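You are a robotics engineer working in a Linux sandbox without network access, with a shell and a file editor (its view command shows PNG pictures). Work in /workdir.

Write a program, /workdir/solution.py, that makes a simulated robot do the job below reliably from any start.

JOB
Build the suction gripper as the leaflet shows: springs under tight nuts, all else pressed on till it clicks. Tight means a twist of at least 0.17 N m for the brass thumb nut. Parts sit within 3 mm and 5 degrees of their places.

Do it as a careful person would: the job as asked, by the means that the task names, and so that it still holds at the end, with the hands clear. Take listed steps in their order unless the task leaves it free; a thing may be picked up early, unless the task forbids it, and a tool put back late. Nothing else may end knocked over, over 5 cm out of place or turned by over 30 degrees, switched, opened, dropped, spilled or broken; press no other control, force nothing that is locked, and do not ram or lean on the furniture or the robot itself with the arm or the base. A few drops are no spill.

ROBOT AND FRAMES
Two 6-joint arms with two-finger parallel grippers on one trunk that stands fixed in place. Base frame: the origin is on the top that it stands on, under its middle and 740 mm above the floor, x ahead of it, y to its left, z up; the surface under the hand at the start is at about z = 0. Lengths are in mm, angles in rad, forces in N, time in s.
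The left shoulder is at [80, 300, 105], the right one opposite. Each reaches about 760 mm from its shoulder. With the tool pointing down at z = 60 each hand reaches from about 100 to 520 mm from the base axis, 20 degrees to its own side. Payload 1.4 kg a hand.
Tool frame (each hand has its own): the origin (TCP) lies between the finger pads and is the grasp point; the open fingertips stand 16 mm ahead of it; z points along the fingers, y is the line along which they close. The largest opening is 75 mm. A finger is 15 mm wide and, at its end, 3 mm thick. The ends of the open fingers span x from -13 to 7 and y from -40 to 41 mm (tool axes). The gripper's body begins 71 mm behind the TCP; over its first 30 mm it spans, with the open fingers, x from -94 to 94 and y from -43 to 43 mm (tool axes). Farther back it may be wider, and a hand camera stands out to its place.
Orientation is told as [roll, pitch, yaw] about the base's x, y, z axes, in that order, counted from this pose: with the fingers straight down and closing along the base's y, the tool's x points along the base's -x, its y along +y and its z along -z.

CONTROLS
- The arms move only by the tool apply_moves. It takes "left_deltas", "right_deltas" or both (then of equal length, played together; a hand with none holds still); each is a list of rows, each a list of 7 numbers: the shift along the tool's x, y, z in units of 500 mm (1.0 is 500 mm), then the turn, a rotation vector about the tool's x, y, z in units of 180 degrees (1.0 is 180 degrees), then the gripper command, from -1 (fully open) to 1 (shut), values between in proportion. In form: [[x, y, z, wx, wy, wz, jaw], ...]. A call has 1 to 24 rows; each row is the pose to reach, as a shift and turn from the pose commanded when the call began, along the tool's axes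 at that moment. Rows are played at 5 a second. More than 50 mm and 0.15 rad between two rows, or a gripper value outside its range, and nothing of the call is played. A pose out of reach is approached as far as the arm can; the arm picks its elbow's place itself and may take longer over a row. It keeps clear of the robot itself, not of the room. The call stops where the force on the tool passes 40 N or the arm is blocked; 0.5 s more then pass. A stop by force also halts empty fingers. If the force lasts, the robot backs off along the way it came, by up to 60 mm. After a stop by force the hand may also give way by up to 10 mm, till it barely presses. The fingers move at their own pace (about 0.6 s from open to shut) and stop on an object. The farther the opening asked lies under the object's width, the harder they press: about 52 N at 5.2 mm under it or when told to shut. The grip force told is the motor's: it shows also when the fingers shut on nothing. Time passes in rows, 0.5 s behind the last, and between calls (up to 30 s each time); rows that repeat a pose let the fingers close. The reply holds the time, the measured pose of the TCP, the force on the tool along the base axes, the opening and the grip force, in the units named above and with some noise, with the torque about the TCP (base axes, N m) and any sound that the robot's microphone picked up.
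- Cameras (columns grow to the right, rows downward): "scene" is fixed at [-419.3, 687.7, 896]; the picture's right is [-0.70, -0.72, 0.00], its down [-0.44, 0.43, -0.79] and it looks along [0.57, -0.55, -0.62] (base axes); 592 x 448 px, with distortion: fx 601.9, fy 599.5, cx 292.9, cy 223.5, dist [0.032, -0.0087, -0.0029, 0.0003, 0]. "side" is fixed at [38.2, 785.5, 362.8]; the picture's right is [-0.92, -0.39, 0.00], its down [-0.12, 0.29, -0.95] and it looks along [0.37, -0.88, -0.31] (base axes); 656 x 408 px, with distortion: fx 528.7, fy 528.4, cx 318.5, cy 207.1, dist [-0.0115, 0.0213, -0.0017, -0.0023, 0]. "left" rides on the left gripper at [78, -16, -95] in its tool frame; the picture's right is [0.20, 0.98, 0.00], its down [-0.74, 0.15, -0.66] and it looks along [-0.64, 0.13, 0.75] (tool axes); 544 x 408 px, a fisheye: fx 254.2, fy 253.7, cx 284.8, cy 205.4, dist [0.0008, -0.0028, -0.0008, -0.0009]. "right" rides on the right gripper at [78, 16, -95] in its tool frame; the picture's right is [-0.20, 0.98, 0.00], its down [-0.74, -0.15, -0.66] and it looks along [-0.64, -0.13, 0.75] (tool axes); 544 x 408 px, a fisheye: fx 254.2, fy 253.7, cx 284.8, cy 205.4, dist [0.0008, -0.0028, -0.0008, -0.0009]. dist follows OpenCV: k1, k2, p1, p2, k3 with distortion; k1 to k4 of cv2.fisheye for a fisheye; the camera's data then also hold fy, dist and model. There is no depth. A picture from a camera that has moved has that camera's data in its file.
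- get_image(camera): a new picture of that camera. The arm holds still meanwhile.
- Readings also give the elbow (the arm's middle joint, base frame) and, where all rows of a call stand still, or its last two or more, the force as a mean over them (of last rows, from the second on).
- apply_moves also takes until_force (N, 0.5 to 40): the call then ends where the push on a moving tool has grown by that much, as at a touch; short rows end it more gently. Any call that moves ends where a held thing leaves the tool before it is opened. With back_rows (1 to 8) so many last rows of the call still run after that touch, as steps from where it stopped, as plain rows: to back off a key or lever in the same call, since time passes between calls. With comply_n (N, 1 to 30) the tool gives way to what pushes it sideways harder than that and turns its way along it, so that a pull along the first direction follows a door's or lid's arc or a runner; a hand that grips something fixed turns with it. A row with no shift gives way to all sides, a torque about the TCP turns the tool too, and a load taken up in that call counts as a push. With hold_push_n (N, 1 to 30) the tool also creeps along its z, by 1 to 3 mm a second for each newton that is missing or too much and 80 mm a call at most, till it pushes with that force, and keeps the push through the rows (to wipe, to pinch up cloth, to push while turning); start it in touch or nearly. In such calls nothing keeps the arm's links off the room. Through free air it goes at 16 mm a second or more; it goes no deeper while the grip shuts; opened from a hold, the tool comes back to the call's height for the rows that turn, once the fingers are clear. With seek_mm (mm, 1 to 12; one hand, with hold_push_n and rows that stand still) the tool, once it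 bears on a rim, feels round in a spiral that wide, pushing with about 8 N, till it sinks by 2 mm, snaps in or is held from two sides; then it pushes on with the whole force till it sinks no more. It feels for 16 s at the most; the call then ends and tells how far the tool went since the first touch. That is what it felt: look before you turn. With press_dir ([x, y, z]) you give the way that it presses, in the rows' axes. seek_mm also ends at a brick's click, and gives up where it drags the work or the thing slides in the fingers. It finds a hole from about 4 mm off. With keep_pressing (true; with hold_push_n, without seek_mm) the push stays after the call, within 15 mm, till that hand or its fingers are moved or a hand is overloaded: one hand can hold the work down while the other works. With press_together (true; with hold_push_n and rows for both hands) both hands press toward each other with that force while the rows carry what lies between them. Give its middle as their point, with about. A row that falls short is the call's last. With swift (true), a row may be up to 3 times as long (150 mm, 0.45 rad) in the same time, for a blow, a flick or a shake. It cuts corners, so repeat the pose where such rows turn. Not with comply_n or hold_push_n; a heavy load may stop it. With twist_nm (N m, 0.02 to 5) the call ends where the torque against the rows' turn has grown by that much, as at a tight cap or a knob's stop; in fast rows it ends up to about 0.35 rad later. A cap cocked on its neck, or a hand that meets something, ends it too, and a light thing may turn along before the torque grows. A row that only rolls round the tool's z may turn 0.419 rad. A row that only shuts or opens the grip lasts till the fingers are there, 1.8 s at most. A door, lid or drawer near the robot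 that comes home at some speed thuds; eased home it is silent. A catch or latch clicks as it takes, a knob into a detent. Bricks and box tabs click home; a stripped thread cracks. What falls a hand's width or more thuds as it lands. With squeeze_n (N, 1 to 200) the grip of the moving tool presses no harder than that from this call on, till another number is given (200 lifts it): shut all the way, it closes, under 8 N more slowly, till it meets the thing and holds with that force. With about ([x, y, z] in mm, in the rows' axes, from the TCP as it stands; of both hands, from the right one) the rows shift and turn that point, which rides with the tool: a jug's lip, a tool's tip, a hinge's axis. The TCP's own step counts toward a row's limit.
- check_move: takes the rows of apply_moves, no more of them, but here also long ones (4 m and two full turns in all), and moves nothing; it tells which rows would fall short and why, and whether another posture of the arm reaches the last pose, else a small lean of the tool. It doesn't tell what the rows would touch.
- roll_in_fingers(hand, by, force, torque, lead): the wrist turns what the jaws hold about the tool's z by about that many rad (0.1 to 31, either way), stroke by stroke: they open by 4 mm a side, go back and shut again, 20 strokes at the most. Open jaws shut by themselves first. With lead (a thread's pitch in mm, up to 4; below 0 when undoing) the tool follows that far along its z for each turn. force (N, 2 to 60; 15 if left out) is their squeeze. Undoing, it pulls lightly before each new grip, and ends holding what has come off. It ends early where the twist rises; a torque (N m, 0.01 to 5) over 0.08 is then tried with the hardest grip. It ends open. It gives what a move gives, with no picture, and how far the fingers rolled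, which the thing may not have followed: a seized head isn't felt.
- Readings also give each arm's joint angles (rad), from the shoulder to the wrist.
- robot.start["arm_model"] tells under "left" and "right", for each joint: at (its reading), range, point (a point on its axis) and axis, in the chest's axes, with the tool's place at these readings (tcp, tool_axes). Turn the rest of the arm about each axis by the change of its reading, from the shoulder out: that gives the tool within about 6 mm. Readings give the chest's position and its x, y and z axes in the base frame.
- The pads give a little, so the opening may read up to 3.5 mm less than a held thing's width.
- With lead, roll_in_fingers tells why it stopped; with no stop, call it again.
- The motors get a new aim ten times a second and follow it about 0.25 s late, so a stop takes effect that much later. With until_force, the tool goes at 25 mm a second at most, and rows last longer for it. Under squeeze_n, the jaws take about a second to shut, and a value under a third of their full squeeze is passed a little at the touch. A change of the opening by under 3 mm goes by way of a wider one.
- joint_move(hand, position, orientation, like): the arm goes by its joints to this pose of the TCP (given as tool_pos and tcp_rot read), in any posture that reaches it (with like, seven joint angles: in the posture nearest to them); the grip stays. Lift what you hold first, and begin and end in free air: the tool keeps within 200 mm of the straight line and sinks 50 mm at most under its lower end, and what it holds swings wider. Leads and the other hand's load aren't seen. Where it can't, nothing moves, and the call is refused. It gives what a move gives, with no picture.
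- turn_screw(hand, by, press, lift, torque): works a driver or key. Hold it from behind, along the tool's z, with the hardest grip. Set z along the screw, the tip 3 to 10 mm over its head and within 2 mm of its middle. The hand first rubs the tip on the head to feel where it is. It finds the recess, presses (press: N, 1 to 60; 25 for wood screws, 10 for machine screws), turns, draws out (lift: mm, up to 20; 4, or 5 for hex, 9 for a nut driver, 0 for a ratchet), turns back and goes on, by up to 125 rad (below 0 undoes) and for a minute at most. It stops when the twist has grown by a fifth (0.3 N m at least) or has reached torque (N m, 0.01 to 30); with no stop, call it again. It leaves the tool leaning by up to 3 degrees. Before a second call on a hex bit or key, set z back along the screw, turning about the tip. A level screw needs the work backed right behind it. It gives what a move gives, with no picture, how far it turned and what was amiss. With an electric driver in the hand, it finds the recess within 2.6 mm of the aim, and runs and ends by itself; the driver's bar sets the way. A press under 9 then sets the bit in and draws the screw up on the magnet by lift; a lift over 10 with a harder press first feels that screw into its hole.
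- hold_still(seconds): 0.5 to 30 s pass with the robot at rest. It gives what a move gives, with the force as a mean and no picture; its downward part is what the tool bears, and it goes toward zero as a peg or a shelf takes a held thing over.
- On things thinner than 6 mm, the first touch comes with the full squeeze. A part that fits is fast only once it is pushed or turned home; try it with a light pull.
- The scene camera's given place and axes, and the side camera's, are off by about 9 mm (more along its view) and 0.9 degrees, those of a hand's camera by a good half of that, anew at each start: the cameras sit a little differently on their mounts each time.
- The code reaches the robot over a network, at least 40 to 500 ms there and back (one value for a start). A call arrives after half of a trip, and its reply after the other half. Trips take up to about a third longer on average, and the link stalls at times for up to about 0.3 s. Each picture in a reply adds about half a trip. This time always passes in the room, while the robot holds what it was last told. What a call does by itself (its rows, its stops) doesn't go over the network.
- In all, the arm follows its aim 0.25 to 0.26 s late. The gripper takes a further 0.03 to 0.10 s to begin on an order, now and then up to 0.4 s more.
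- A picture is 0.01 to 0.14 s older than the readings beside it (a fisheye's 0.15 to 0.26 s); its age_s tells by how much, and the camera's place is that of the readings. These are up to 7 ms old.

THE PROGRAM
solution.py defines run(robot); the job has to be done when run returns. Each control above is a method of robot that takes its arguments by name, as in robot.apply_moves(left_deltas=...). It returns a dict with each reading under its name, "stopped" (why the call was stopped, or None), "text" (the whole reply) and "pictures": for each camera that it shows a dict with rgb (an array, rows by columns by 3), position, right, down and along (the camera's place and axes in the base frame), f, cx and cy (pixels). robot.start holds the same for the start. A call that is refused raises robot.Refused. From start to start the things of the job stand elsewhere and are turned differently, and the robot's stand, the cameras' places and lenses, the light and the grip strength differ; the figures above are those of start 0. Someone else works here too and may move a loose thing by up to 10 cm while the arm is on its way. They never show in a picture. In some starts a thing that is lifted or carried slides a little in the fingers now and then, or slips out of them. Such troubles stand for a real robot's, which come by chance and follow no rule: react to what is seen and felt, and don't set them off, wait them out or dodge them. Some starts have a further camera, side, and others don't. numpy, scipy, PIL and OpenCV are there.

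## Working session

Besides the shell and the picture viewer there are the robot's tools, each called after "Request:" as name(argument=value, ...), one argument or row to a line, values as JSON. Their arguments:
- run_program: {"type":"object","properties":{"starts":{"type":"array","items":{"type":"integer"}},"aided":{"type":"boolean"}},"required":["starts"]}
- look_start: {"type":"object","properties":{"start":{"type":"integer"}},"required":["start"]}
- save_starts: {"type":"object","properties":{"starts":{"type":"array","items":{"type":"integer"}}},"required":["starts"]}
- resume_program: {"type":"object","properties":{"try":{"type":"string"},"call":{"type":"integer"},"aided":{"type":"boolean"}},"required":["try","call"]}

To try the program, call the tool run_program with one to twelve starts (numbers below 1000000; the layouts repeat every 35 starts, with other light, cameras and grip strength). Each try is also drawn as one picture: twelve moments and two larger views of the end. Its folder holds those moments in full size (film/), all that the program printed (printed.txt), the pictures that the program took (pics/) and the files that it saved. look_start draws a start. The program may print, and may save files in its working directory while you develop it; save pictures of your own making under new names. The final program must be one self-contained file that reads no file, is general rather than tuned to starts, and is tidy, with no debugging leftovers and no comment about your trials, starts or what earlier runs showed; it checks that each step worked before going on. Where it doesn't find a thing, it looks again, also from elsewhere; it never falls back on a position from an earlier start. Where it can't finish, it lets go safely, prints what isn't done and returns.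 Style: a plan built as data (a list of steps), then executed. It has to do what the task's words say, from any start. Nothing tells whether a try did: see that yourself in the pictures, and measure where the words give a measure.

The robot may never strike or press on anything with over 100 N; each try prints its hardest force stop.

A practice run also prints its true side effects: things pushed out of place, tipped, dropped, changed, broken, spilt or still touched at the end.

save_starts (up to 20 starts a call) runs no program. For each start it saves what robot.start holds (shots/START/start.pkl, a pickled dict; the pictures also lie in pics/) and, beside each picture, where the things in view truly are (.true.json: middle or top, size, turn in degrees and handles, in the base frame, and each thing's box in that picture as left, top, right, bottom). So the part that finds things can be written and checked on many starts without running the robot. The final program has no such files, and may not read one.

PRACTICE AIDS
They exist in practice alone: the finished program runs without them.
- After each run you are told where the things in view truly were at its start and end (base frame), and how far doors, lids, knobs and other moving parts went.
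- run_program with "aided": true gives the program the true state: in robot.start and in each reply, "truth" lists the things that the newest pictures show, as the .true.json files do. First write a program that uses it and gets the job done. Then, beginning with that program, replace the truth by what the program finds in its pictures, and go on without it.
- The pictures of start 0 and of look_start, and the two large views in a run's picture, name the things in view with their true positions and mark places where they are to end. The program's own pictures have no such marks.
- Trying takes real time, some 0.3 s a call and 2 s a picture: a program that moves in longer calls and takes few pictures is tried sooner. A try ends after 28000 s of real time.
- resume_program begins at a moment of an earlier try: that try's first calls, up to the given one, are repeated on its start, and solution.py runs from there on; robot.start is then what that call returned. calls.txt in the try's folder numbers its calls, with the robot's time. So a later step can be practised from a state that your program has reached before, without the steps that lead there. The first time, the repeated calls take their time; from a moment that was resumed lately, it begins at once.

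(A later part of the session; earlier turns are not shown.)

```bash
cd /workdir && wc -l src/*.py && cat src/a_head.py src/b_things.py
```

```text
   88 src/a_head.py
  171 src/b_things.py
  452 src/c_vis.py
  168 src/d_arm.py
  254 src/e_bench.py
  265 src/f_plan.py
  516 src/g_work.py
 1914 total
"""Builds the suction gripper of the leaflet with two soft arms and their hand cameras.

The arms are calibrated against their own fingers and the gripper plate, the loose parts are
mapped, and the leaflet's steps are worked off from a list. Lengths are in mm, angles in rad.
A pose is a pair (position, rotation matrix).
"""
from collections import Counter
from contextlib import suppress
from copy import copy, deepcopy
from dataclasses import dataclass
from functools import cache
from itertools import product

import cv2
import numpy as np
from scipy.spatial.transform import Rotation

cv2.setNumThreads(1)
norm = np.linalg.norm
UP = np.array([0.0, 0.0, 1.0])


class Trouble(Exception):
    """A step did not go as it should."""


class Stopped(Trouble):
    """A move ended early."""


# ---------------------------------------------------------------- geometry

def rx(a):
    c, s = np.cos(a), np.sin(a)
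    return np.array([[1, 0, 0], [0, c, -s], [0, s, c]])


def ry(a):
    c, s = np.cos(a), np.sin(a)
    return np.array([[c, 0, s], [0, 1, 0], [-s, 0, c]])


def rz(a):
    c, s = np.cos(a), np.sin(a)
    return np.array([[c, -s, 0], [s, c, 0], [0, 0, 1]])


def turn(vector):
    return cv2.Rodrigues(np.array(vector, float))[0]


def turn_of(matrix):
    return Rotation.from_matrix(matrix).as_rotvec()


def bearing(vector):
    return np.arctan2(vector[1], vector[0])


def wrap(angle, period=2 * np.pi):
    return (angle + period / 2) % period - period / 2


def chain(a, b):
    return a[0] + a[1] @ b[0], a[1] @ b[1]


def invert(pose):
    return -pose[1].T @ pose[0], pose[1].T


def raised(pose, height):
    return pose[0] + height * UP, pose[1]


def lathe(*rings):
    """Corner points of a convex solid of revolution, from (radius, height) pairs."""
    angles = np.linspace(0, 2 * np.pi, 32, endpoint=False)
    return np.array([(r * np.cos(a), r * np.sin(a), z) for r, z in rings for a in angles])


def block(length, width, bottom, top, bevel=0.0):
    """Corner points of a box."""
    half = np.array([length, width, top - bottom]) / 2 - bevel
    corners = [signs * (half + bevel * axis) for signs in product((-1, 1), repeat=3) for axis in np.eye(3)]
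    return np.unique(corners, axis=0) + (0, 0, (bottom + top) / 2)


# ---------------------------------------------------------------- the kit

@dataclass(frozen=True, eq=False)
class Kind:
    """A sort of thing. Its origin is the middle of its underside."""
    name: str
    colour: str
    solids: list          # convex pieces
    radius: float
    height: float
    width: float = 0.0    # across the fingers
    pinch: float = 0.0    # height at which the fingertips hold it
    falls: tuple = ()     # attitudes other than upright in which it can rest
    marks: tuple = ()     # what tells its ends apart: colour, height, and whether it faces up or down
    coloured: float = 99  # height up to which its outline has its colour
    squeeze: float = 35   # N


UPRIGHT, LEANING, LYING, UPSIDE_DOWN = np.eye(3), ry(0.55), ry(np.pi / 2), ry(np.pi)
SOCKET = ("hole", 0, -1)

KEY = Kind("key", "blue", [block(32, 10, 5.5, 7)], 17, 7)
PEG = Kind("peg", "yellow", [lathe((6, 0), (6, 8.5), (5.5, 9))], 6, 9)
PORT = Kind("port", "yellow", [lathe((4, 0), (4, 6.8), (2.8, 8))], 4, 8)
TIP = Kind("stud tip", "yellow", [lathe((3, 0), (3, 7), (2, 8))], 4, 8)

CAP = Kind("blanking cap", "red", [lathe((8.5, 0), (9, 1), (9, 17), (7.8, 18))], 9, 18, 18, 5,
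           (LYING, UPSIDE_DOWN), (SOCKET,))
EJECTOR = Kind("vacuum ejector", "blue", [block(50, 24, 0, 24, 1)], 28, 32, 24, 7,
               (rx(np.pi / 2), LYING, ry(2.78)), (("yellow", 30, 1),))
SILENCER = Kind("silencer", "yellow", [lathe((8.3, 0), (9, 1), (9, 25), (8, 26))], 9, 26, 18, 7,
                (LYING, UPSIDE_DOWN), (SOCKET,), squeeze=21)
PROBE = Kind("box probe", "yellow", [lathe((11, 0), (12, 1), (12, 13)), lathe((9, 12), (9, 48.5), (5.5, 52))],
             12, 52, 18, 18, (ry(1.64),), coloured=42)
SPRING = Kind("spring", "dark", [lathe((8.2, 0), (8.2, 2)), lathe((7.2, 1), (7.2, 25)), lathe((8.2, 24), (8.2, 26))],
              8.5, 26, 16, 7, (LYING,), squeeze=28)
NUT = Kind("brass thumb nut", "yellow", [lathe((8, 0), (8, 5)), lathe((11.5, 2.8), (12.4, 3.8), (12.4, 15), (11.5, 16))],
           12.5, 16, 25, 4, (LYING, UPSIDE_DOWN), (SOCKET, ("hole", 16, 1)))
CUP = Kind("suction cup", "green", [lathe((9.5, 0), (9.5, 14)), lathe((9, 8.5), (16.8, 13.5), (16.8, 25), (11, 29)),
                                    lathe((11, 28), (18.3, 37.4))], 18, 38, 36, 12, (LEANING, LYING, UPSIDE_DOWN))
KIT = {CAP: 2, EJECTOR: 1, SILENCER: 1, PROBE: 1, SPRING: 4, NUT: 4, CUP: 4}

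PLATE_HALF = np.array([68.0, 108.0])
PLATE_TOP = 50.0
STUD_TOP = 102.0
EJECTOR_TOP = PLATE_TOP + 24
SPRING_TOP = PLATE_TOP + SPRING.height
THREAD_LENGTH, THREAD_PITCH, TIGHT = 7.5, 1.25, 0.17
STUDS = ((45, 85), (45, -85), (-45, 85), (-45, -85))
PORTS = ((50, 0), (-50, 0))
KEY_AT, PEG_AT = (0, 24), (0, -38)
FITTINGS = ([(KEY, (*KEY_AT, PLATE_TOP)), (PEG, (*PEG_AT, PLATE_TOP))]
            + [(PORT, (*at, PLATE_TOP)) for at in PORTS]
            + [(TIP, (*at, STUD_TOP - TIP.height)) for at in STUDS])


# ---------------------------------------------------------------- the arm's build

DOWN = np.diag([-1.0, 1.0, -1.0])
JOINT_MIN = np.array([-2.583, -1.536, 0.38, -1.536, 0.035, -2.059])
JOINT_MAX = np.array([3.019, 2.059, 3.054, 1.536, 3.107, 2.059])
UPPER_ARM, FOREARM, FOREARM_BEND = 264.07, np.hypot(245, 60), np.arctan2(60, 245)
WRIST, HAND, TCP_OFFSET, MOTOR_RADIUS = 74.0, 166.27, 44.0, 32.0
FULL_GAP, EMPTY_GAP, FINGER_END = 75.0, 9.5, 16.0
# Sections through a finger: z, front x, back x, and y of the inner, outer front and outer back edge.
FINGER = np.array([(16, 5.9, -6.1, 0.0, 2.8, 2.0), (-10.5, 5.8, -29.3, 0.75, 7.5, 4.0),
                   (-45, 6.0, -61.3, 3.2, 21.6, 6.0), (-62, 6.0, -77.0, 4.4, 24.0, 22.0)])


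def shoulder(side):
    """The point of the first joint's axis at shoulder height; side is 1 (left) or -1 (right)."""
    return np.array([60.0, 300.0 * side, 105.0])


def forward(q, side):
    R = rz(-side * q[0])
    p = shoulder(side) + 20 * R[:, 0]
    R = R @ ry(q[1])
    p = p + UPPER_ARM * R[:, 2]
    R = R @ ry(q[2] - np.pi / 2)
    p = p + R @ (245, 0, 60)
    R = R @ ry(q[3] - np.pi / 2)
    p = p - WRIST * R[:, 2]
    R = R @ rx(side * (q[4] - np.pi / 2)) @ rz(side * q[5])
    return p + R @ (-TCP_OFFSET, 0, -HAND), R @ DOWN


def inverse(pose, side):
    """Joint angles of a pose. One that is too far away gives a stretched elbow, out of its range."""
    p, R = pose
    w = p - TCP_OFFSET * R[:, 0] - HAND * R[:, 2] - shoulder(side)
    azimuth = np.arctan2(w[1], w[0])
    M = rz(-azimuth) @ R @ DOWN
    pitch, roll, spin = np.arctan2(M[0, 2], M[2, 2]), -np.arcsin(M[1, 2]), np.arctan2(M[1, 0], M[1, 1])
    r = np.hypot(w[0], w[1]) - 20 + WRIST * np.sin(pitch)
    z = w[2] + WRIST * np.cos(pitch)
    bend = np.arccos(min(1, max(-1, (r * r + z * z - UPPER_ARM ** 2 - FOREARM ** 2) / (2 * UPPER_ARM * FOREARM))))
    upper = np.arctan2(r, z) - np.arctan2(FOREARM * np.sin(bend), UPPER_ARM + FOREARM * np.cos(bend))
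    elbow = bend + FOREARM_BEND
    return np.array([-side * azimuth, upper, elbow, pitch - upper - elbow + np.pi,
                     side * roll + np.pi / 2, side * spin])


def joint_room(q):
    """How far the joint nearest to an end of its range is from it."""
    return min((q - JOINT_MIN).min(), (JOINT_MAX - q).min())


def finger_solids(gap, side):
    rings = [np.array([(front, inner, z), (front, outer, z), (back, rear, z), (back, inner, z)])
             for z, front, back, inner, outer, rear in FINGER]
    return [(np.vstack(pair) + (0, gap / 2, 0)) * (1, side, 1) for pair in zip(rings, rings[1:])]


@cache
def hand_points(gap, side):
    """Points all over the fingers, the gripper's body and the camera, in the tool's frame."""
    points = []
    for z in np.r_[16:-30:-6, -32:-63:-10]:
        front, back, inner, outer, rear = (np.interp(-z, -FINGER[:, 0], column) for column in FINGER.T[1:])
        for share in np.linspace(0, 1, int((front - back) / 12) + 2):
            points += [(front + share * (back - front), way * (gap / 2 + y), z)
                       for way in (1, -1) for y in (inner, outer + share * (rear - outer))]
    points += product(np.linspace(-94, 6, 8), np.linspace(-48, 48, 7), (-68,))
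    points += product((-94, -44, 6), (-48, 0, 48), (-110, -160))
    points += product((62, 78, 94), np.array([-16, 0, 16]) - 16 * side, (-78, -112))
    return np.array(points, float)


def wrist_motor(q, side):
    """Points along the axis of the motor that stands out ahead of the wrist."""
    p, R = forward(q, side)
    ahead = rz(-side * q[0]) @ ry(q[1:4].sum() - np.pi)[:, 0]
    return p - R @ (TCP_OFFSET, 0, HAND) + np.outer((-10, 15, 40, 60), ahead)


def body_room(q, side, gap):
    """How far the hand is from its own arm's base and upper arm."""
    p, R = forward(q, side)
    points = (hand_points(gap, side) @ R.T + p - shoulder(side)) @ rz(-side * q[0])
    base = np.hypot(np.hypot(points[:, 0], points[:, 1]), np.maximum(points[:, 2], 0)) - 72
    points = (points - (20, 0, 0)) @ ry(q[1])
    link = np.hypot(np.hypot(points[:, 0], points[:, 1]), np.minimum(points[:, 2], 0)) - 60
    return min(base.min(), link.min())


def attitude(yaw, lean):
    """The tool pointing down, or by lean towards the direction yaw, with its fingers closing level."""
    return rz(yaw) @ ry(-lean) @ DOWN


def resting(kind, place, R):
    """The pose of a part that has an attitude, its middle over a place, and its lowest point at that height."""
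    middle = R[:, 2] * kind.height / 2
    return place - (*middle[:2], (np.vstack(kind.solids) @ R[2]).min()), R


def heading(side, p):
    return bearing(p[:2] - shoulder(side)[:2])


def distance(side, p):
    return norm(p[:2] - shoulder(side)[:2])


def slope(function, x, step=1e-4):
    """Value and Jacobian of a function."""
    value = function(x)
    return value, np.array([(function(x + step * e) - value) / step for e in np.eye(len(x))]).T
```

```bash
cd /workdir && cat src/e_bench.py
```

```text
# ---------------------------------------------------------------- what is on the bench

@dataclass(eq=False)
class Part:
    kind: Kind
    pose: tuple
    seat: tuple = None        # its place on the plate, once it is on
    fast: bool = False        # whether it is known to be home there
    sure: bool = True         # whether its attitude is beyond doubt
    seen_from: float = 1e3    # distance of the view that gave its pose
    relays: int = 0           # how often it has been set down on the way

    @property
    def middle(self):
        return self.pose[0] + self.pose[1][:, 2] * self.kind.height / 2

    @property
    def upright(self):
        return self.pose[1][2, 2] > 0.9

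    @property
    def turnable(self):
        """Whether its turn on the table matters."""
        return self.kind is EJECTOR or abs(self.pose[1][2, 2]) < 0.9

    @property
    def level(self):
        """The height of what it rests on."""
        return PLATE_TOP if self.middle[2] > PLATE_TOP else 0.0

    @property
    def top(self):
        return max(post[3] for post in self.posts())

    def posts(self):
        """Upright cylinders that take it in: x, y, radius, top."""
        p, R = self.pose
        if self.kind is EJECTOR:
            body = [p + R @ (x, 0, 12) for x in (-15, 0, 15)]
            return [(x, y, 15, z + (9 if self.seat else 14)) for x, y, z in body]
        upright = abs(R[2, 2])
        reach = max(self.kind.height / 2 - 0.6 * self.kind.radius, 0)
        top = self.middle[2] + upright * self.kind.height / 2 + np.sqrt(max(1 - upright ** 2, 0)) * self.kind.radius
        return [(*(self.middle + R[:, 2] * z)[:2], self.kind.radius, top)
                for z in ((0,) if upright > 0.95 else (-reach, 0, reach))]


class Bench:
    """The plate, the parts and whatever else the hands must keep clear of."""

    def __init__(self, calibration):
        self.calibration = calibration
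        self.parts = []
        self.mirages = []       # places where a part was seen but none was
        self.mislaid = set()    # the kinds of which a part has gone missing and not been looked for
        self.upset = {}         # the kinds of which a part may have fallen over, with its likeliest axis

    def loose(self, kind=None):
        return [part for part in self.parts if part.seat is None and kind in (None, part.kind)]

    def at(self, seat):
        return next((part for part in self.parts if part.seat == seat), None)

    def missing(self):
        """The kinds of which not all parts are known."""
        return [kind for kind, count in KIT.items() if sum(part.kind is kind for part in self.parts) < count]

    def forget(self, part):
        self.parts = [other for other in self.parts if other is not part]
        self.mislaid.add(part.kind)

    def lose(self, part, axis=0 * UP):
        """Forgets a part that may now lie in any attitude."""
        self.forget(part)
        self.upset[part.kind] = axis

    def posts(self, *skip):
        robot = [(0, 0, 58, 1000)] + [(*shoulder(side)[:2], 55, 110) for side in (1, -1)]
        studs = [(*self.calibration.on_plate((*at, 0))[0][:2], 4.5, STUD_TOP) for at in STUDS]
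        return np.array(robot + studs + [post for part in self.parts if part not in skip for post in part.posts()])

    @property
    def top(self):
        """The height of the tallest thing on the table."""
        return max([STUD_TOP] + [part.top for part in self.parts])

    def gaps(self, points, posts):
        """How far each point is from the posts and the plate, whose top counts as a little lower to allow work on it."""
        beside = np.hypot(points[:, :1] - posts[:, 0], points[:, 1:2] - posts[:, 1]) - posts[:, 2]
        local = abs(self.from_plate(points)[:, :2]) - PLATE_HALF
        plate = np.maximum(np.hypot(*np.maximum(local, 0).T) + np.minimum(local.max(1), 0), points[:, 2] - PLATE_TOP + 4)
        return np.minimum(np.maximum(beside, points[:, 2:] - posts[:, 3]).min(1), plate)

    def leaflet_gaps(self, points):
        """The leaflet's board leans back somewhere behind the plate."""
        x, y, z = self.from_plate(points).T
        return np.maximum(258 + 0.3 * z - x, abs(y) - 340)

    def from_plate(self, points):
        x, y, yaw = self.calibration.x[:3]
        return (points - (x, y, 0)) @ rz(yaw)

    def off_plate(self, part):
        """A sideways shift that keeps a part clear of the plate's edge as it is lifted."""
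        local = self.from_plate(part.middle)[:2]
        away = local - np.clip(local, -PLATE_HALF, PLATE_HALF)
        need = np.clip(part.kind.radius + 8 - norm(away), 0, 8)
        return rz(self.calibration.x[2]) @ (*away, 0) * need / (norm(away) + 1e-9)

    def fittings(self):
        """The plate's marks that no part covers yet, the ejector's port among them once it is on."""
        on = [part for part in self.parts if part.seat]
        marks = FITTINGS + [(PORT, (*KEY_AT, EJECTOR_TOP)) for part in on if part.fast and part.kind is EJECTOR]
        covered = [part.seat for part in on] + [(*part.seat[:2], STUD_TOP - TIP.height) for part in on if part.kind is NUT]
        return [(kind, at) for kind, at in marks if at not in covered] + [
            (part.kind, part.seat) for part in on if part.fast and part.kind in (CAP, SILENCER, NUT)]

    def screens(self, level):
        """What can hide a part at a level, or be taken for one: the plate, in tiles, and all that stands on it."""
        on_plate = self.calibration.on_plate
        tile = block(PLATE_HALF[1] / 2, PLATE_HALF[0], PLATE_TOP - 10, PLATE_TOP)
        tiles = [([tile], on_plate((*(PLATE_HALF * at), 0))) for at in product((-0.5, 0.5), (-0.75, -0.25, 0.25, 0.75))]
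        return (([(kind.solids, on_plate(at)) for kind, at in FITTINGS] if level else tiles)
                + [([lathe((4, PLATE_TOP), (4, STUD_TOP))], on_plate((*at, 0))) for at in STUDS]
                + [(part.kind.solids, part.pose) for part in self.parts if part.seat])

    def in_front(self, part, view):
        """The parts that are nearer to a camera than one of them."""
        far = norm(part.middle - view.camera[0])
        return [(other.kind.solids, other.pose) for other in self.parts if norm(other.middle - view.camera[0]) < far]

    def sightings(self, view, level):
        """Missing parts that a picture seems to show at a level."""
        rest = view.behind([(part.kind.solids, part.pose) for part in self.loose()])
        for kind in self.missing():
            attitudes = (UPRIGHT, *kind.falls) if kind in self.upset else () if level else (UPRIGHT,)
            for pixel, half_width in zip(*rest.blobs(kind.colour)):
                for R in attitudes:
                    part = Part(kind, resting(kind, level * UP, R))
                    middle = view.ground(pixel, part.middle[2])
                    place, scale = np.r_[middle[:2], level], view.focal[0] / norm(middle - view.camera[0])
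                    if scale < 0.6 or not 0.3 < half_width / scale / kind.width < 0.9 or not self.may_hold(place):
                        continue
                    reach = 2 + 0.4 * scale * max(kind.height, kind.radius)
                    part.pose, fit = max((locate(view, Part(kind, resting(kind, place, rz(yaw) @ R)), reach)
                                          for yaw in np.arange(12 if part.turnable else 1) * np.pi / 6),
                                         key=lambda found: found[1].support * (found[1].visible > 0.5))
                    if fit.visible > 0.5 and fit.support > 0.5 and (level or view.has_table_round(part)):
                        yield part
                        if part.turnable and not part.upright:
                            yield Part(kind, resting(kind, np.r_[part.middle[:2], level], rz(np.pi) @ part.pose[1]))

    def may_hold(self, p):
        """Whether a loose part can rest there."""
        beyond_plate = (abs(self.from_plate(p)[:2]) - PLATE_HALF).max()
        if p[2] > 0:
            return beyond_plate < 0
        under_arm = abs(p[0] - 60) < 45 and abs(abs(p[1]) - 300) < 110
        return self.leaflet_gaps(p[None])[0] > -15 and norm(p[:2]) > 62 and beyond_plate > -12 and not under_arm

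    def judge(self, part, views):
        """How well the pictures bear a part out, and how much they count. Takes its pose from them."""
        found = []
        for view in sorted((view for view in views if view.shows(view.pixel(part.middle))),
                           key=lambda view: norm(part.middle - view.camera[0]))[:6]:
            far = norm(part.middle - view.camera[0])
            if far < 440:
                pose, fit = locate(view, part, 2 + 6 * view.focal[0] / far)
                if fit.visible > 0.5:
                    score = fit.support * (1 + 0.4 * view.marked(part.kind, pose))
                    found.append((score, fit.visible ** 2 * (300 / far) ** 2, far, pose))
        if not found:
            return 0.0, 0.0
        score, weight, far, pose = max(found, key=lambda f: f[0] ** 4 * f[1])
        if score > 0.5 and far < max(1.3 * part.seen_from, 240):
            part.pose, part.seen_from = pose, far
        scores, weights = np.array([f[:2] for f in found]).T
        return (scores @ weights / weights.sum() + score) / 2, weights.sum()

    def update(self, views):
        """Drops the loose parts that are gone from their places and adds those that are missing."""
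        clear = {level: [view.behind(self.screens(level)) for view in views] for level in (0.0, PLATE_TOP)}
        for part in self.loose():
            score, weight = self.judge(part, clear[part.level])
            if weight > 0.8 and score < 0.3:
                self.forget(part)
        new = []
        for level in clear if self.missing() else ():
            for view in clear[level]:
                for part in self.sightings(view, level):
                    if not any(other.kind is part.kind and norm(other.middle - part.middle) < 5
                               and other.pose[1][:, 2] @ part.pose[1][:, 2] > 0.97 for _, other in new):
                        score, weight = self.judge(part, clear[level])
                        doubt = 0.1 / (weight + 0.1) + 0.2 * sum(norm(p - part.middle) < 12 for p in self.mirages)
                        likely = 0.04 * part.pose[1][:, 2] @ self.upset.get(part.kind, 0 * UP)
                        part.sure = part.kind not in self.upset or (weight > 5 and len(views) > 2)
                        new.append((score + likely - doubt, part))
        for score, part in sorted(new, key=lambda pair: -pair[0]):
            if score > 0.5 and part.kind in self.missing() and all(
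                    norm((part.middle - other.middle)[:2]) > 0.45 * (part.kind.width + other.kind.width)
                    for other in self.loose()):
                self.parts.append(part)


def locate(view, part, reach):
    """Fits a resting part's place to a picture, and from close by also its height: its pose and the fit."""
    middle, back = part.middle, invert(view.camera)
    prior = np.array([*((4, 4, 2.5) if view.close else (10, 10, 1e-3)), 0.4 if part.turnable else 1e-4])
    shift = view.search(part.kind, chain(back, part.pose), reach)
    found = middle + prior[:3] * (np.linalg.pinv(slope(view.pixel, middle)[1] * prior[:3]) @ shift)

    def posed(v):
        return chain((found + v[:3], rz(v[3])), (part.pose[0] - middle, part.pose[1]))

    fit = view.fit(part.kind, lambda v: chain(back, posed(v)), np.zeros(4), prior)
    return posed(fit.values), fit


def centred(grip, kind):
    """A part's pose in the tool's frame once the closing fingers have squared it, and its width between them."""
    p, R = grip
    middle, across = (p + R[:, 2] * kind.height / 2) * (1, 0, 1), R[1] * (1, 1, 0)
    flats = kind is EJECTOR or abs(R[1, 2]) > 0.7
    if flats:
        across = R[1] * (abs(R[1]) == abs(R[1]).max())
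    R = Rotation.align_vectors([(0, 1, 0)], [R @ across])[0].as_matrix() @ R
    width = np.ptp(np.vstack(kind.solids) @ R[1]) if flats else kind.width
    return (middle - R[:, 2] * kind.height / 2, R), width


def fit_grip(view, kind, grip, starts, prior):
    """Fits a held part to a picture, by a shift along the tool's axes and a turn about the pads: grip and change."""
    def posed(v):
        return chain((PAD + v[:3], ry(v[3])), (grip[0] - PAD, grip[1]))

    fits = [view.fit(kind, lambda v: chain(invert(view.mount), posed(v)), start, prior) for start in starts]
    most = max(fit.visible for fit in fits) + 1e-9
    fit = max(fits, key=lambda fit: fit.support * np.sqrt(fit.visible / most) - 0.05 * norm(fit.values / prior))
    change = fit.values * (fit.support > 0.4 and fit.visible > 0.2)
    return posed(change), change


def first_grip(view, kind, grip):
    """Where a part is that the fingers have just closed on."""
    return fit_grip(view, kind, grip, [(x, 0, 0, 0) for x in range(-6, 7, 3)], (3, 0.5, 3, 1e-4))[0]


def later_grip(view, kind, grip, slight):
    """Where a part is that may have slid or tipped in the fingers. A slight tip is put down to the picture."""
    starts = [(0, 0, z, tip) for z, tip in product(range(-6, 16, 3), (0, 0.3, -0.3))]
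    tipped, change = fit_grip(view, kind, grip, starts, (1.2, 0.5, 4, 0.15))
    if abs(change[3]) > slight:
        return tipped
    return fit_grip(view, kind, grip, [change * (1, 1, 1, 0)], (2, 0.5, 4, 1e-4))[0]
```

```bash
cd /workdir && cat src/f_plan.py
```

```text
# ---------------------------------------------------------------- choosing grasps

@dataclass(frozen=True)
class Step:
    """One part of the leaflet: what goes where on the plate, over a pin how long, and how it is made fast."""
    kind: Kind
    seat: tuple
    pin: float
    fastening: str

    def __str__(self):
        return f"{self.kind.name} at ({self.seat[0]}, {self.seat[1]}) on the plate"


@dataclass
class Carry:
    """A way to take a part from where it is to a goal."""
    cost: float
    arm: Arm
    part: Part
    grasp: tuple      # the tool's pose
    opening: float
    goal: tuple       # the part's pose
    final: bool


LEAN_BACK, LEAN_AHEAD = -0.68, 0.7    # beyond these, fingers or camera meet the table before the fingertips do


def pinch_pose(kind, p, yaw, lean, forward_by=0.0):
    """The tool's pose that holds a part standing at p."""
    R = attitude(yaw, lean)
    return p + (kind.pinch + 4 * abs(np.sin(lean))) * UP - R @ (forward_by - 1.5, 0, FINGER_END), R


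def tipping_pose(part, yaw, lean):
    """The tool's pose that holds a fallen part at its middle."""
    R = attitude(yaw, lean)
    beyond = np.clip((part.middle[2] - part.level - 1 - 6 * abs(np.sin(lean))) / np.cos(lean), 0, 8)
    return part.middle - R[:, 2] * (FINGER_END - beyond), R


class Planner:
    LEANS = (0.1, 0.0, 0.2, 0.3, -0.15, 0.4, -0.3, 0.5, -0.45, 0.6, 0.7, 0.8)
    TIPPING_LEANS = (LEAN_AHEAD, LEAN_BACK, 0.55, -0.55, 0.3, -0.3, 0.0)
    SPINS = sorted(np.linspace(-2.2, 2.2, 23), key=abs)
    RELAY_COST = 2.5

    def __init__(self, bench, arms):
        self.bench, self.arms = bench, arms
        self.failed = []    # tool poses that did not work out

    def cost(self, arm, pose, opening, posts, rise):
        """How awkward it is to come straight down to a pose from rise above it."""
        if joint_room(inverse(pose, arm.side)) < -0.15:
            return np.inf
        q = arm.joints(pose, 1)
        room = min(joint_room(q), joint_room(arm.joints(raised(pose, rise), 1)))
        if room < 0.05:
            return np.inf
        points = hand_points(opening, arm.side) @ pose[1].T + pose[0]
        clear = min(self.bench.gaps(points, posts).min(), body_room(q, arm.side, opening) + 4, points[60:, 2].min(),
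                    self.bench.gaps(wrist_motor(q, arm.side), posts).min() - MOTOR_RADIUS)
        if clear < 1.5:
            return np.inf
        tried = sum(norm(p - pose[0]) < 25 and norm(turn_of(R.T @ pose[1])) < 0.3 for p, R in self.failed)
        other_arm = norm((points - shoulder(-arm.side))[:, :2], axis=1).min()
        return (max(10 - clear, 0) ** 2 / 12 + 5 * max(0.15 - room, 0) + 5 * tried ** 2
                + max(10 - self.bench.leaflet_gaps(points).min(), 0) / 5 + max(80 - other_arm, 0) / 5
                + max(distance(arm.side, pose[0]) - 420, 0) / 200 + 4 * max(0.8 - q[2], 0))

    def holds(self, arm, kind, pose, lean, posts, rise, spare):
        """The best way to hold a standing part, for each of its widths: width -> (cost, yaw, tool pose, opening)."""
        p, R = pose
        ahead = heading(arm.side, p)
        if kind is EJECTOR:
            ways = [(wrap(bearing(R[:, 0]) + k * np.pi / 2 - ahead), 50 if k % 2 else kind.width) for k in range(4)]
        else:
            ways = [(spin, kind.width) for spin in self.SPINS]
        best = {}
        for spin, width in ways:
            for penalty, extra, forward_by in ((0, spare, 0), (0.8, 11, 0), (1.3, 11, 4)):
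                penalty += 0.15 * spin ** 2 + 0.5 * (width > kind.width)
                if penalty < best.get(width, (np.inf,))[0]:
                    tool, opening = pinch_pose(kind, p, ahead + spin, lean, forward_by), min(width + extra, FULL_GAP)
                    cost = penalty + self.cost(arm, tool, opening, posts, rise)
                    if cost < best.get(width, (np.inf,))[0]:
                        best[width] = cost, ahead + spin, tool, opening
        return best

    def carry(self, arm, part, goal, rise, final, limit):
        """The best way for an arm to take a standing part to a goal, if one costs less than limit."""
        if max(distance(arm.side, part.pose[0]), distance(arm.side, goal[0])) > 720:
            return None
        posts, best = self.bench.posts(part), None
        for lean in self.LEANS:
            leaning = (10 if final else 5) * (lean - 0.1) ** 2
            if leaning >= limit:
                continue
            puts = self.holds(arm, part.kind, goal, lean, posts, rise, 14)
            takes = puts and self.holds(arm, part.kind, part.pose, lean, posts, part.kind.height, 20)
            for width in puts.keys() & takes.keys():
                (take, yaw, grasp, opening), (put, new_yaw, _, _) = takes[width], puts[width]
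                cost = leaning + take + put + 3 * (final and width > part.kind.width)
                if cost < limit:
                    turned = goal[0], rz(new_yaw - yaw) @ part.pose[1]
                    limit, best = cost, Carry(cost, arm, part, grasp, opening, turned, final)
        return best

    def free_spots(self, part, sides):
        """Places on the table near a part, with room around them, that suit the given arms; the best first."""
        spots = np.array(list(product(range(130, 500, 15), range(-480, 481, 15), (0,))), float)
        room = np.minimum(self.bench.gaps(spots, self.bench.posts(part)), self.bench.leaflet_gaps(spots) - 40)
        cost = np.maximum((75 if part.upright else 110) - room, 0) ** 2 + norm(spots - part.middle, axis=1)
        for side in sides:
            far = norm((spots - shoulder(side))[:, :2], axis=1)
            cost += 0.2 * np.maximum(far - 380, 0) ** 2 + np.maximum(250 - far, 0) ** 2
        chosen = []
        for spot in spots[np.argsort(cost)[:150]]:
            if all(norm(spot - other) > 50 for other in chosen):
                chosen.append(spot)
        return chosen[:5]

    def relay(self, arm, part, taker, limit):
        """The best way to set a part down where the taker can pick it up easily."""
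        for spot in self.free_spots(part, {arm.side, taker.side}):
            way = self.carry(arm, part, (spot, rz(heading(taker.side, spot))), part.kind.height, False, limit)
            if way:
                return way
        return None

    def refuge(self, arm, part, grip, R):
        """The easiest pose in which to leave a held part on the table, with a given attitude but any turn."""
        posts = self.bench.posts(part)
        poses = [resting(part.kind, spot, rz(yaw) @ R)
                 for spot, yaw in product(self.free_spots(part, {arm.side}), np.arange(12) * np.pi / 6)]
        return min(poses, key=lambda pose: self.cost(arm, chain(pose, invert(grip)), FULL_GAP, posts, 25))

    def takes(self, arm, part, posts):
        """Ways to take hold of a fallen part: cost, tool pose, opening."""
        first = bearing(part.pose[1][:, 2]) if part.turnable else heading(arm.side, part.middle)
        for quarter, skew, lean in product(range(4), (0, 0.4, -0.4), self.TIPPING_LEANS):
            grasp = tipping_pose(part, first + quarter * np.pi / 2 + skew, lean)
            span = round(np.ptp(np.vstack(part.kind.solids) @ part.pose[1].T @ grasp[1][:, 1]))
            for penalty, opening in ((0, min(span + 18, FULL_GAP)), (1.5, min(span + 9, FULL_GAP))):
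                cost = penalty + 12 * abs(skew) * part.turnable + self.cost(arm, grasp, opening, posts, 25)
                if cost < np.inf:
                    yield cost, grasp, opening

    def landings(self, arm, kind, grip, spots):
        """Poses in which a held part can be left, the nearer to upright the better: cost, pose."""
        for lean in self.TIPPING_LEANS:
            R = attitude(0, lean) @ grip[1]
            tilt = np.arccos(np.clip(R[2, 2], -1, 1))
            quarters = round(tilt / (np.pi / 2))
            rocking = abs(tilt - quarters * np.pi / 2)
            for spot, spin in product(spots if rocking < 0.36 else (), (1.3, -1.3, 0.8, -0.8, 1.7, -1.7, 0.0)):
                yield 12 * (quarters + rocking), resting(kind, spot, rz(heading(arm.side, spot) + spin) @ R)

    def prospect(self, arm, part, posts):
        """How awkward it will be to take a part from a pose in such a way that it can be stood up."""
        if part.upright:
            return 0.0
        along = bearing(part.pose[1][:, 2])
        grasps = tipping_pose(part, along, LEAN_BACK), tipping_pose(part, along + np.pi, LEAN_AHEAD)
        return min(20, *(self.cost(arm, grasp, part.kind.width + 25, posts, 25) for grasp in grasps))

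    def righting(self, arm, part, limit):
        """The best way for an arm to bring a fallen part nearer to standing, if one costs less than limit."""
        posts, spots, best = self.bench.posts(part), self.free_spots(part, {arm.side}), None
        for take, grasp, opening in sorted(self.takes(arm, part, posts), key=lambda way: way[0]):
            grip = centred(chain(invert(grasp), part.pose), part.kind)[0]
            for put, goal in self.landings(arm, part.kind, grip, spots):
                cost = take + put
                if cost < limit:
                    cost += self.cost(arm, chain(goal, invert(grip)), opening, posts, 25) / 2
                if cost < limit:
                    cost += self.prospect(arm, Part(part.kind, goal), posts)
                if cost < limit:
                    limit, best = cost, Carry(cost, arm, part, grasp, opening, goal, False)
        return best

    def best(self, step, parts):
        """The best carry for one of some parts: to the seat, by way of the table if that is much easier, or upright."""
        seat, best = self.bench.calibration.on_plate(step.seat), None
        taker = min(self.arms, key=lambda arm: distance(arm.side, seat[0]))
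        standing = [part for part in parts if part.upright]
        for arm, part in product(self.arms, standing):
            best = self.carry(arm, part, seat, step.pin + 14, True, best.cost if best else np.inf) or best
        for arm, part in product(self.arms, standing):
            extra = self.RELAY_COST * (1 + 3 * part.relays)
            if not best or best.cost > extra:
                way = self.relay(arm, part, taker, best.cost - extra if best else np.inf)
                if way:
                    best, way.cost = way, way.cost + extra
        for arm, part in product(self.arms, [] if best else parts):
            if not part.upright:
                best = self.righting(arm, part, best.cost if best else np.inf) or best
        return best

    def choose(self, step):
        """The next carry for a step. Parts that have fallen over or onto the plate go first."""
        parts = self.bench.loose(step.kind)
        strays = [part for part in parts if part.level or not part.upright]
        carry = self.best(step, strays) or self.best(step, [part for part in parts if part not in strays])
        if not carry:
            for part in parts:
                self.bench.forget(part)
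            raise Trouble(f"no {step.kind.name} within reach")
        return carry

    def stroke(self, nut):
        """The arm and the tool poses for the longest clockwise stroke round a nut on its stud."""
        posts, p, ways = self.bench.posts(nut), nut.pose[0], []
        for arm, lean in product(self.arms, (0.2, 0.1, 0.3)):
            poses = [pinch_pose(NUT, p, heading(arm.side, p) + spin, lean) for spin in np.linspace(1.8, -1.8, 11)]
            costs = [self.cost(arm, pose, NUT.width + 20, posts, 0) for pose in poses]
            for first, last in product(range(11), repeat=2):
                if last > first + 1:
                    ways.append((last - first - max(costs[first:last + 1]) - abs(lean - 0.2), arm, poses[first:last + 1]))
        worth, arm, poses = max(ways, key=lambda way: way[0])
        if worth == -np.inf:
            raise Trouble("no arm can turn the nut")
        return arm, poses

    def top_press(self, part):
        """The arm, tool pose and opening to press on a part's top. On the ejector the fingers straddle the silencer."""
        opening, height = {EJECTOR: (34, EJECTOR_TOP - PLATE_TOP), CUP: (22, 32)}.get(part.kind, (0, part.kind.height))
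        posts = self.bench.posts(*[other for other in self.bench.parts if other.seat and other.seat[:2] == part.seat[:2]])
        turns, ways = (np.pi / 2, -np.pi / 2) if part.kind is EJECTOR else np.arange(12) * np.pi / 6, []
        for arm, yaw, lean in product(self.arms, turns, (0.0, 0.2, -0.2, 0.35)):
            R = attitude(bearing(part.pose[1][:, 0]) + yaw, lean)
            pose = part.pose[0] + height * UP - FINGER_END * R[:, 2], R
            ways.append((self.cost(arm, pose, opening, posts, 30) + abs(lean), arm, pose))
        cost, arm, pose = min(ways, key=lambda way: way[0])
        if cost == np.inf:
            raise Trouble(f"no arm can press on the {part.kind.name}")
        return arm, pose, opening


def likeliest_offset(misses):
    """Where a hole most likely is, given the offsets at which it was not."""
    grid = np.mgrid[-5:5.1:0.25, -5:5.1:0.25].reshape(2, -1).T
    odds = np.exp(-(grid ** 2).sum(1) / (2 * 1.1 ** 2)) + 0.03 * np.exp(-(grid ** 2).sum(1) / (2 * 2.5 ** 2))
    for miss in misses:
        odds *= 1 - 0.95 * np.exp(-((grid - miss) ** 2).sum(1) / (2 * 0.9 ** 2))
    return grid[cv2.GaussianBlur(odds.reshape(41, 41), (0, 0), 3).argmax()]


def leaflet_steps(bench):
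    """The leaflet as a list. Of like seats, those far from the parts come first, while there is most choice."""
    def each(kind, places, height, pin, fastening):
        parts = [part.middle for part in bench.loose(kind)]
        steps = [Step(kind, (*at, height), pin, fastening) for at in places]
        return sorted(steps, key=lambda s: -sum(abs(p[1] - bench.calibration.on_plate(s.seat)[0][1]) for p in parts))

    return (each(CAP, PORTS, PLATE_TOP, PORT.height, "click")
            + each(EJECTOR, [KEY_AT], PLATE_TOP, KEY.height, "click")
            + each(SILENCER, [KEY_AT], EJECTOR_TOP, PORT.height, "click")
            + each(PROBE, [PEG_AT], PLATE_TOP, PEG.height, "click")
            + each(SPRING, STUDS, PLATE_TOP, STUD_TOP - PLATE_TOP, "slide")
            + each(NUT, STUDS, SPRING_TOP, STUD_TOP - SPRING_TOP, "screw")
            + each(CUP, STUDS, STUD_TOP - TIP.height, TIP.height, "click"))
```

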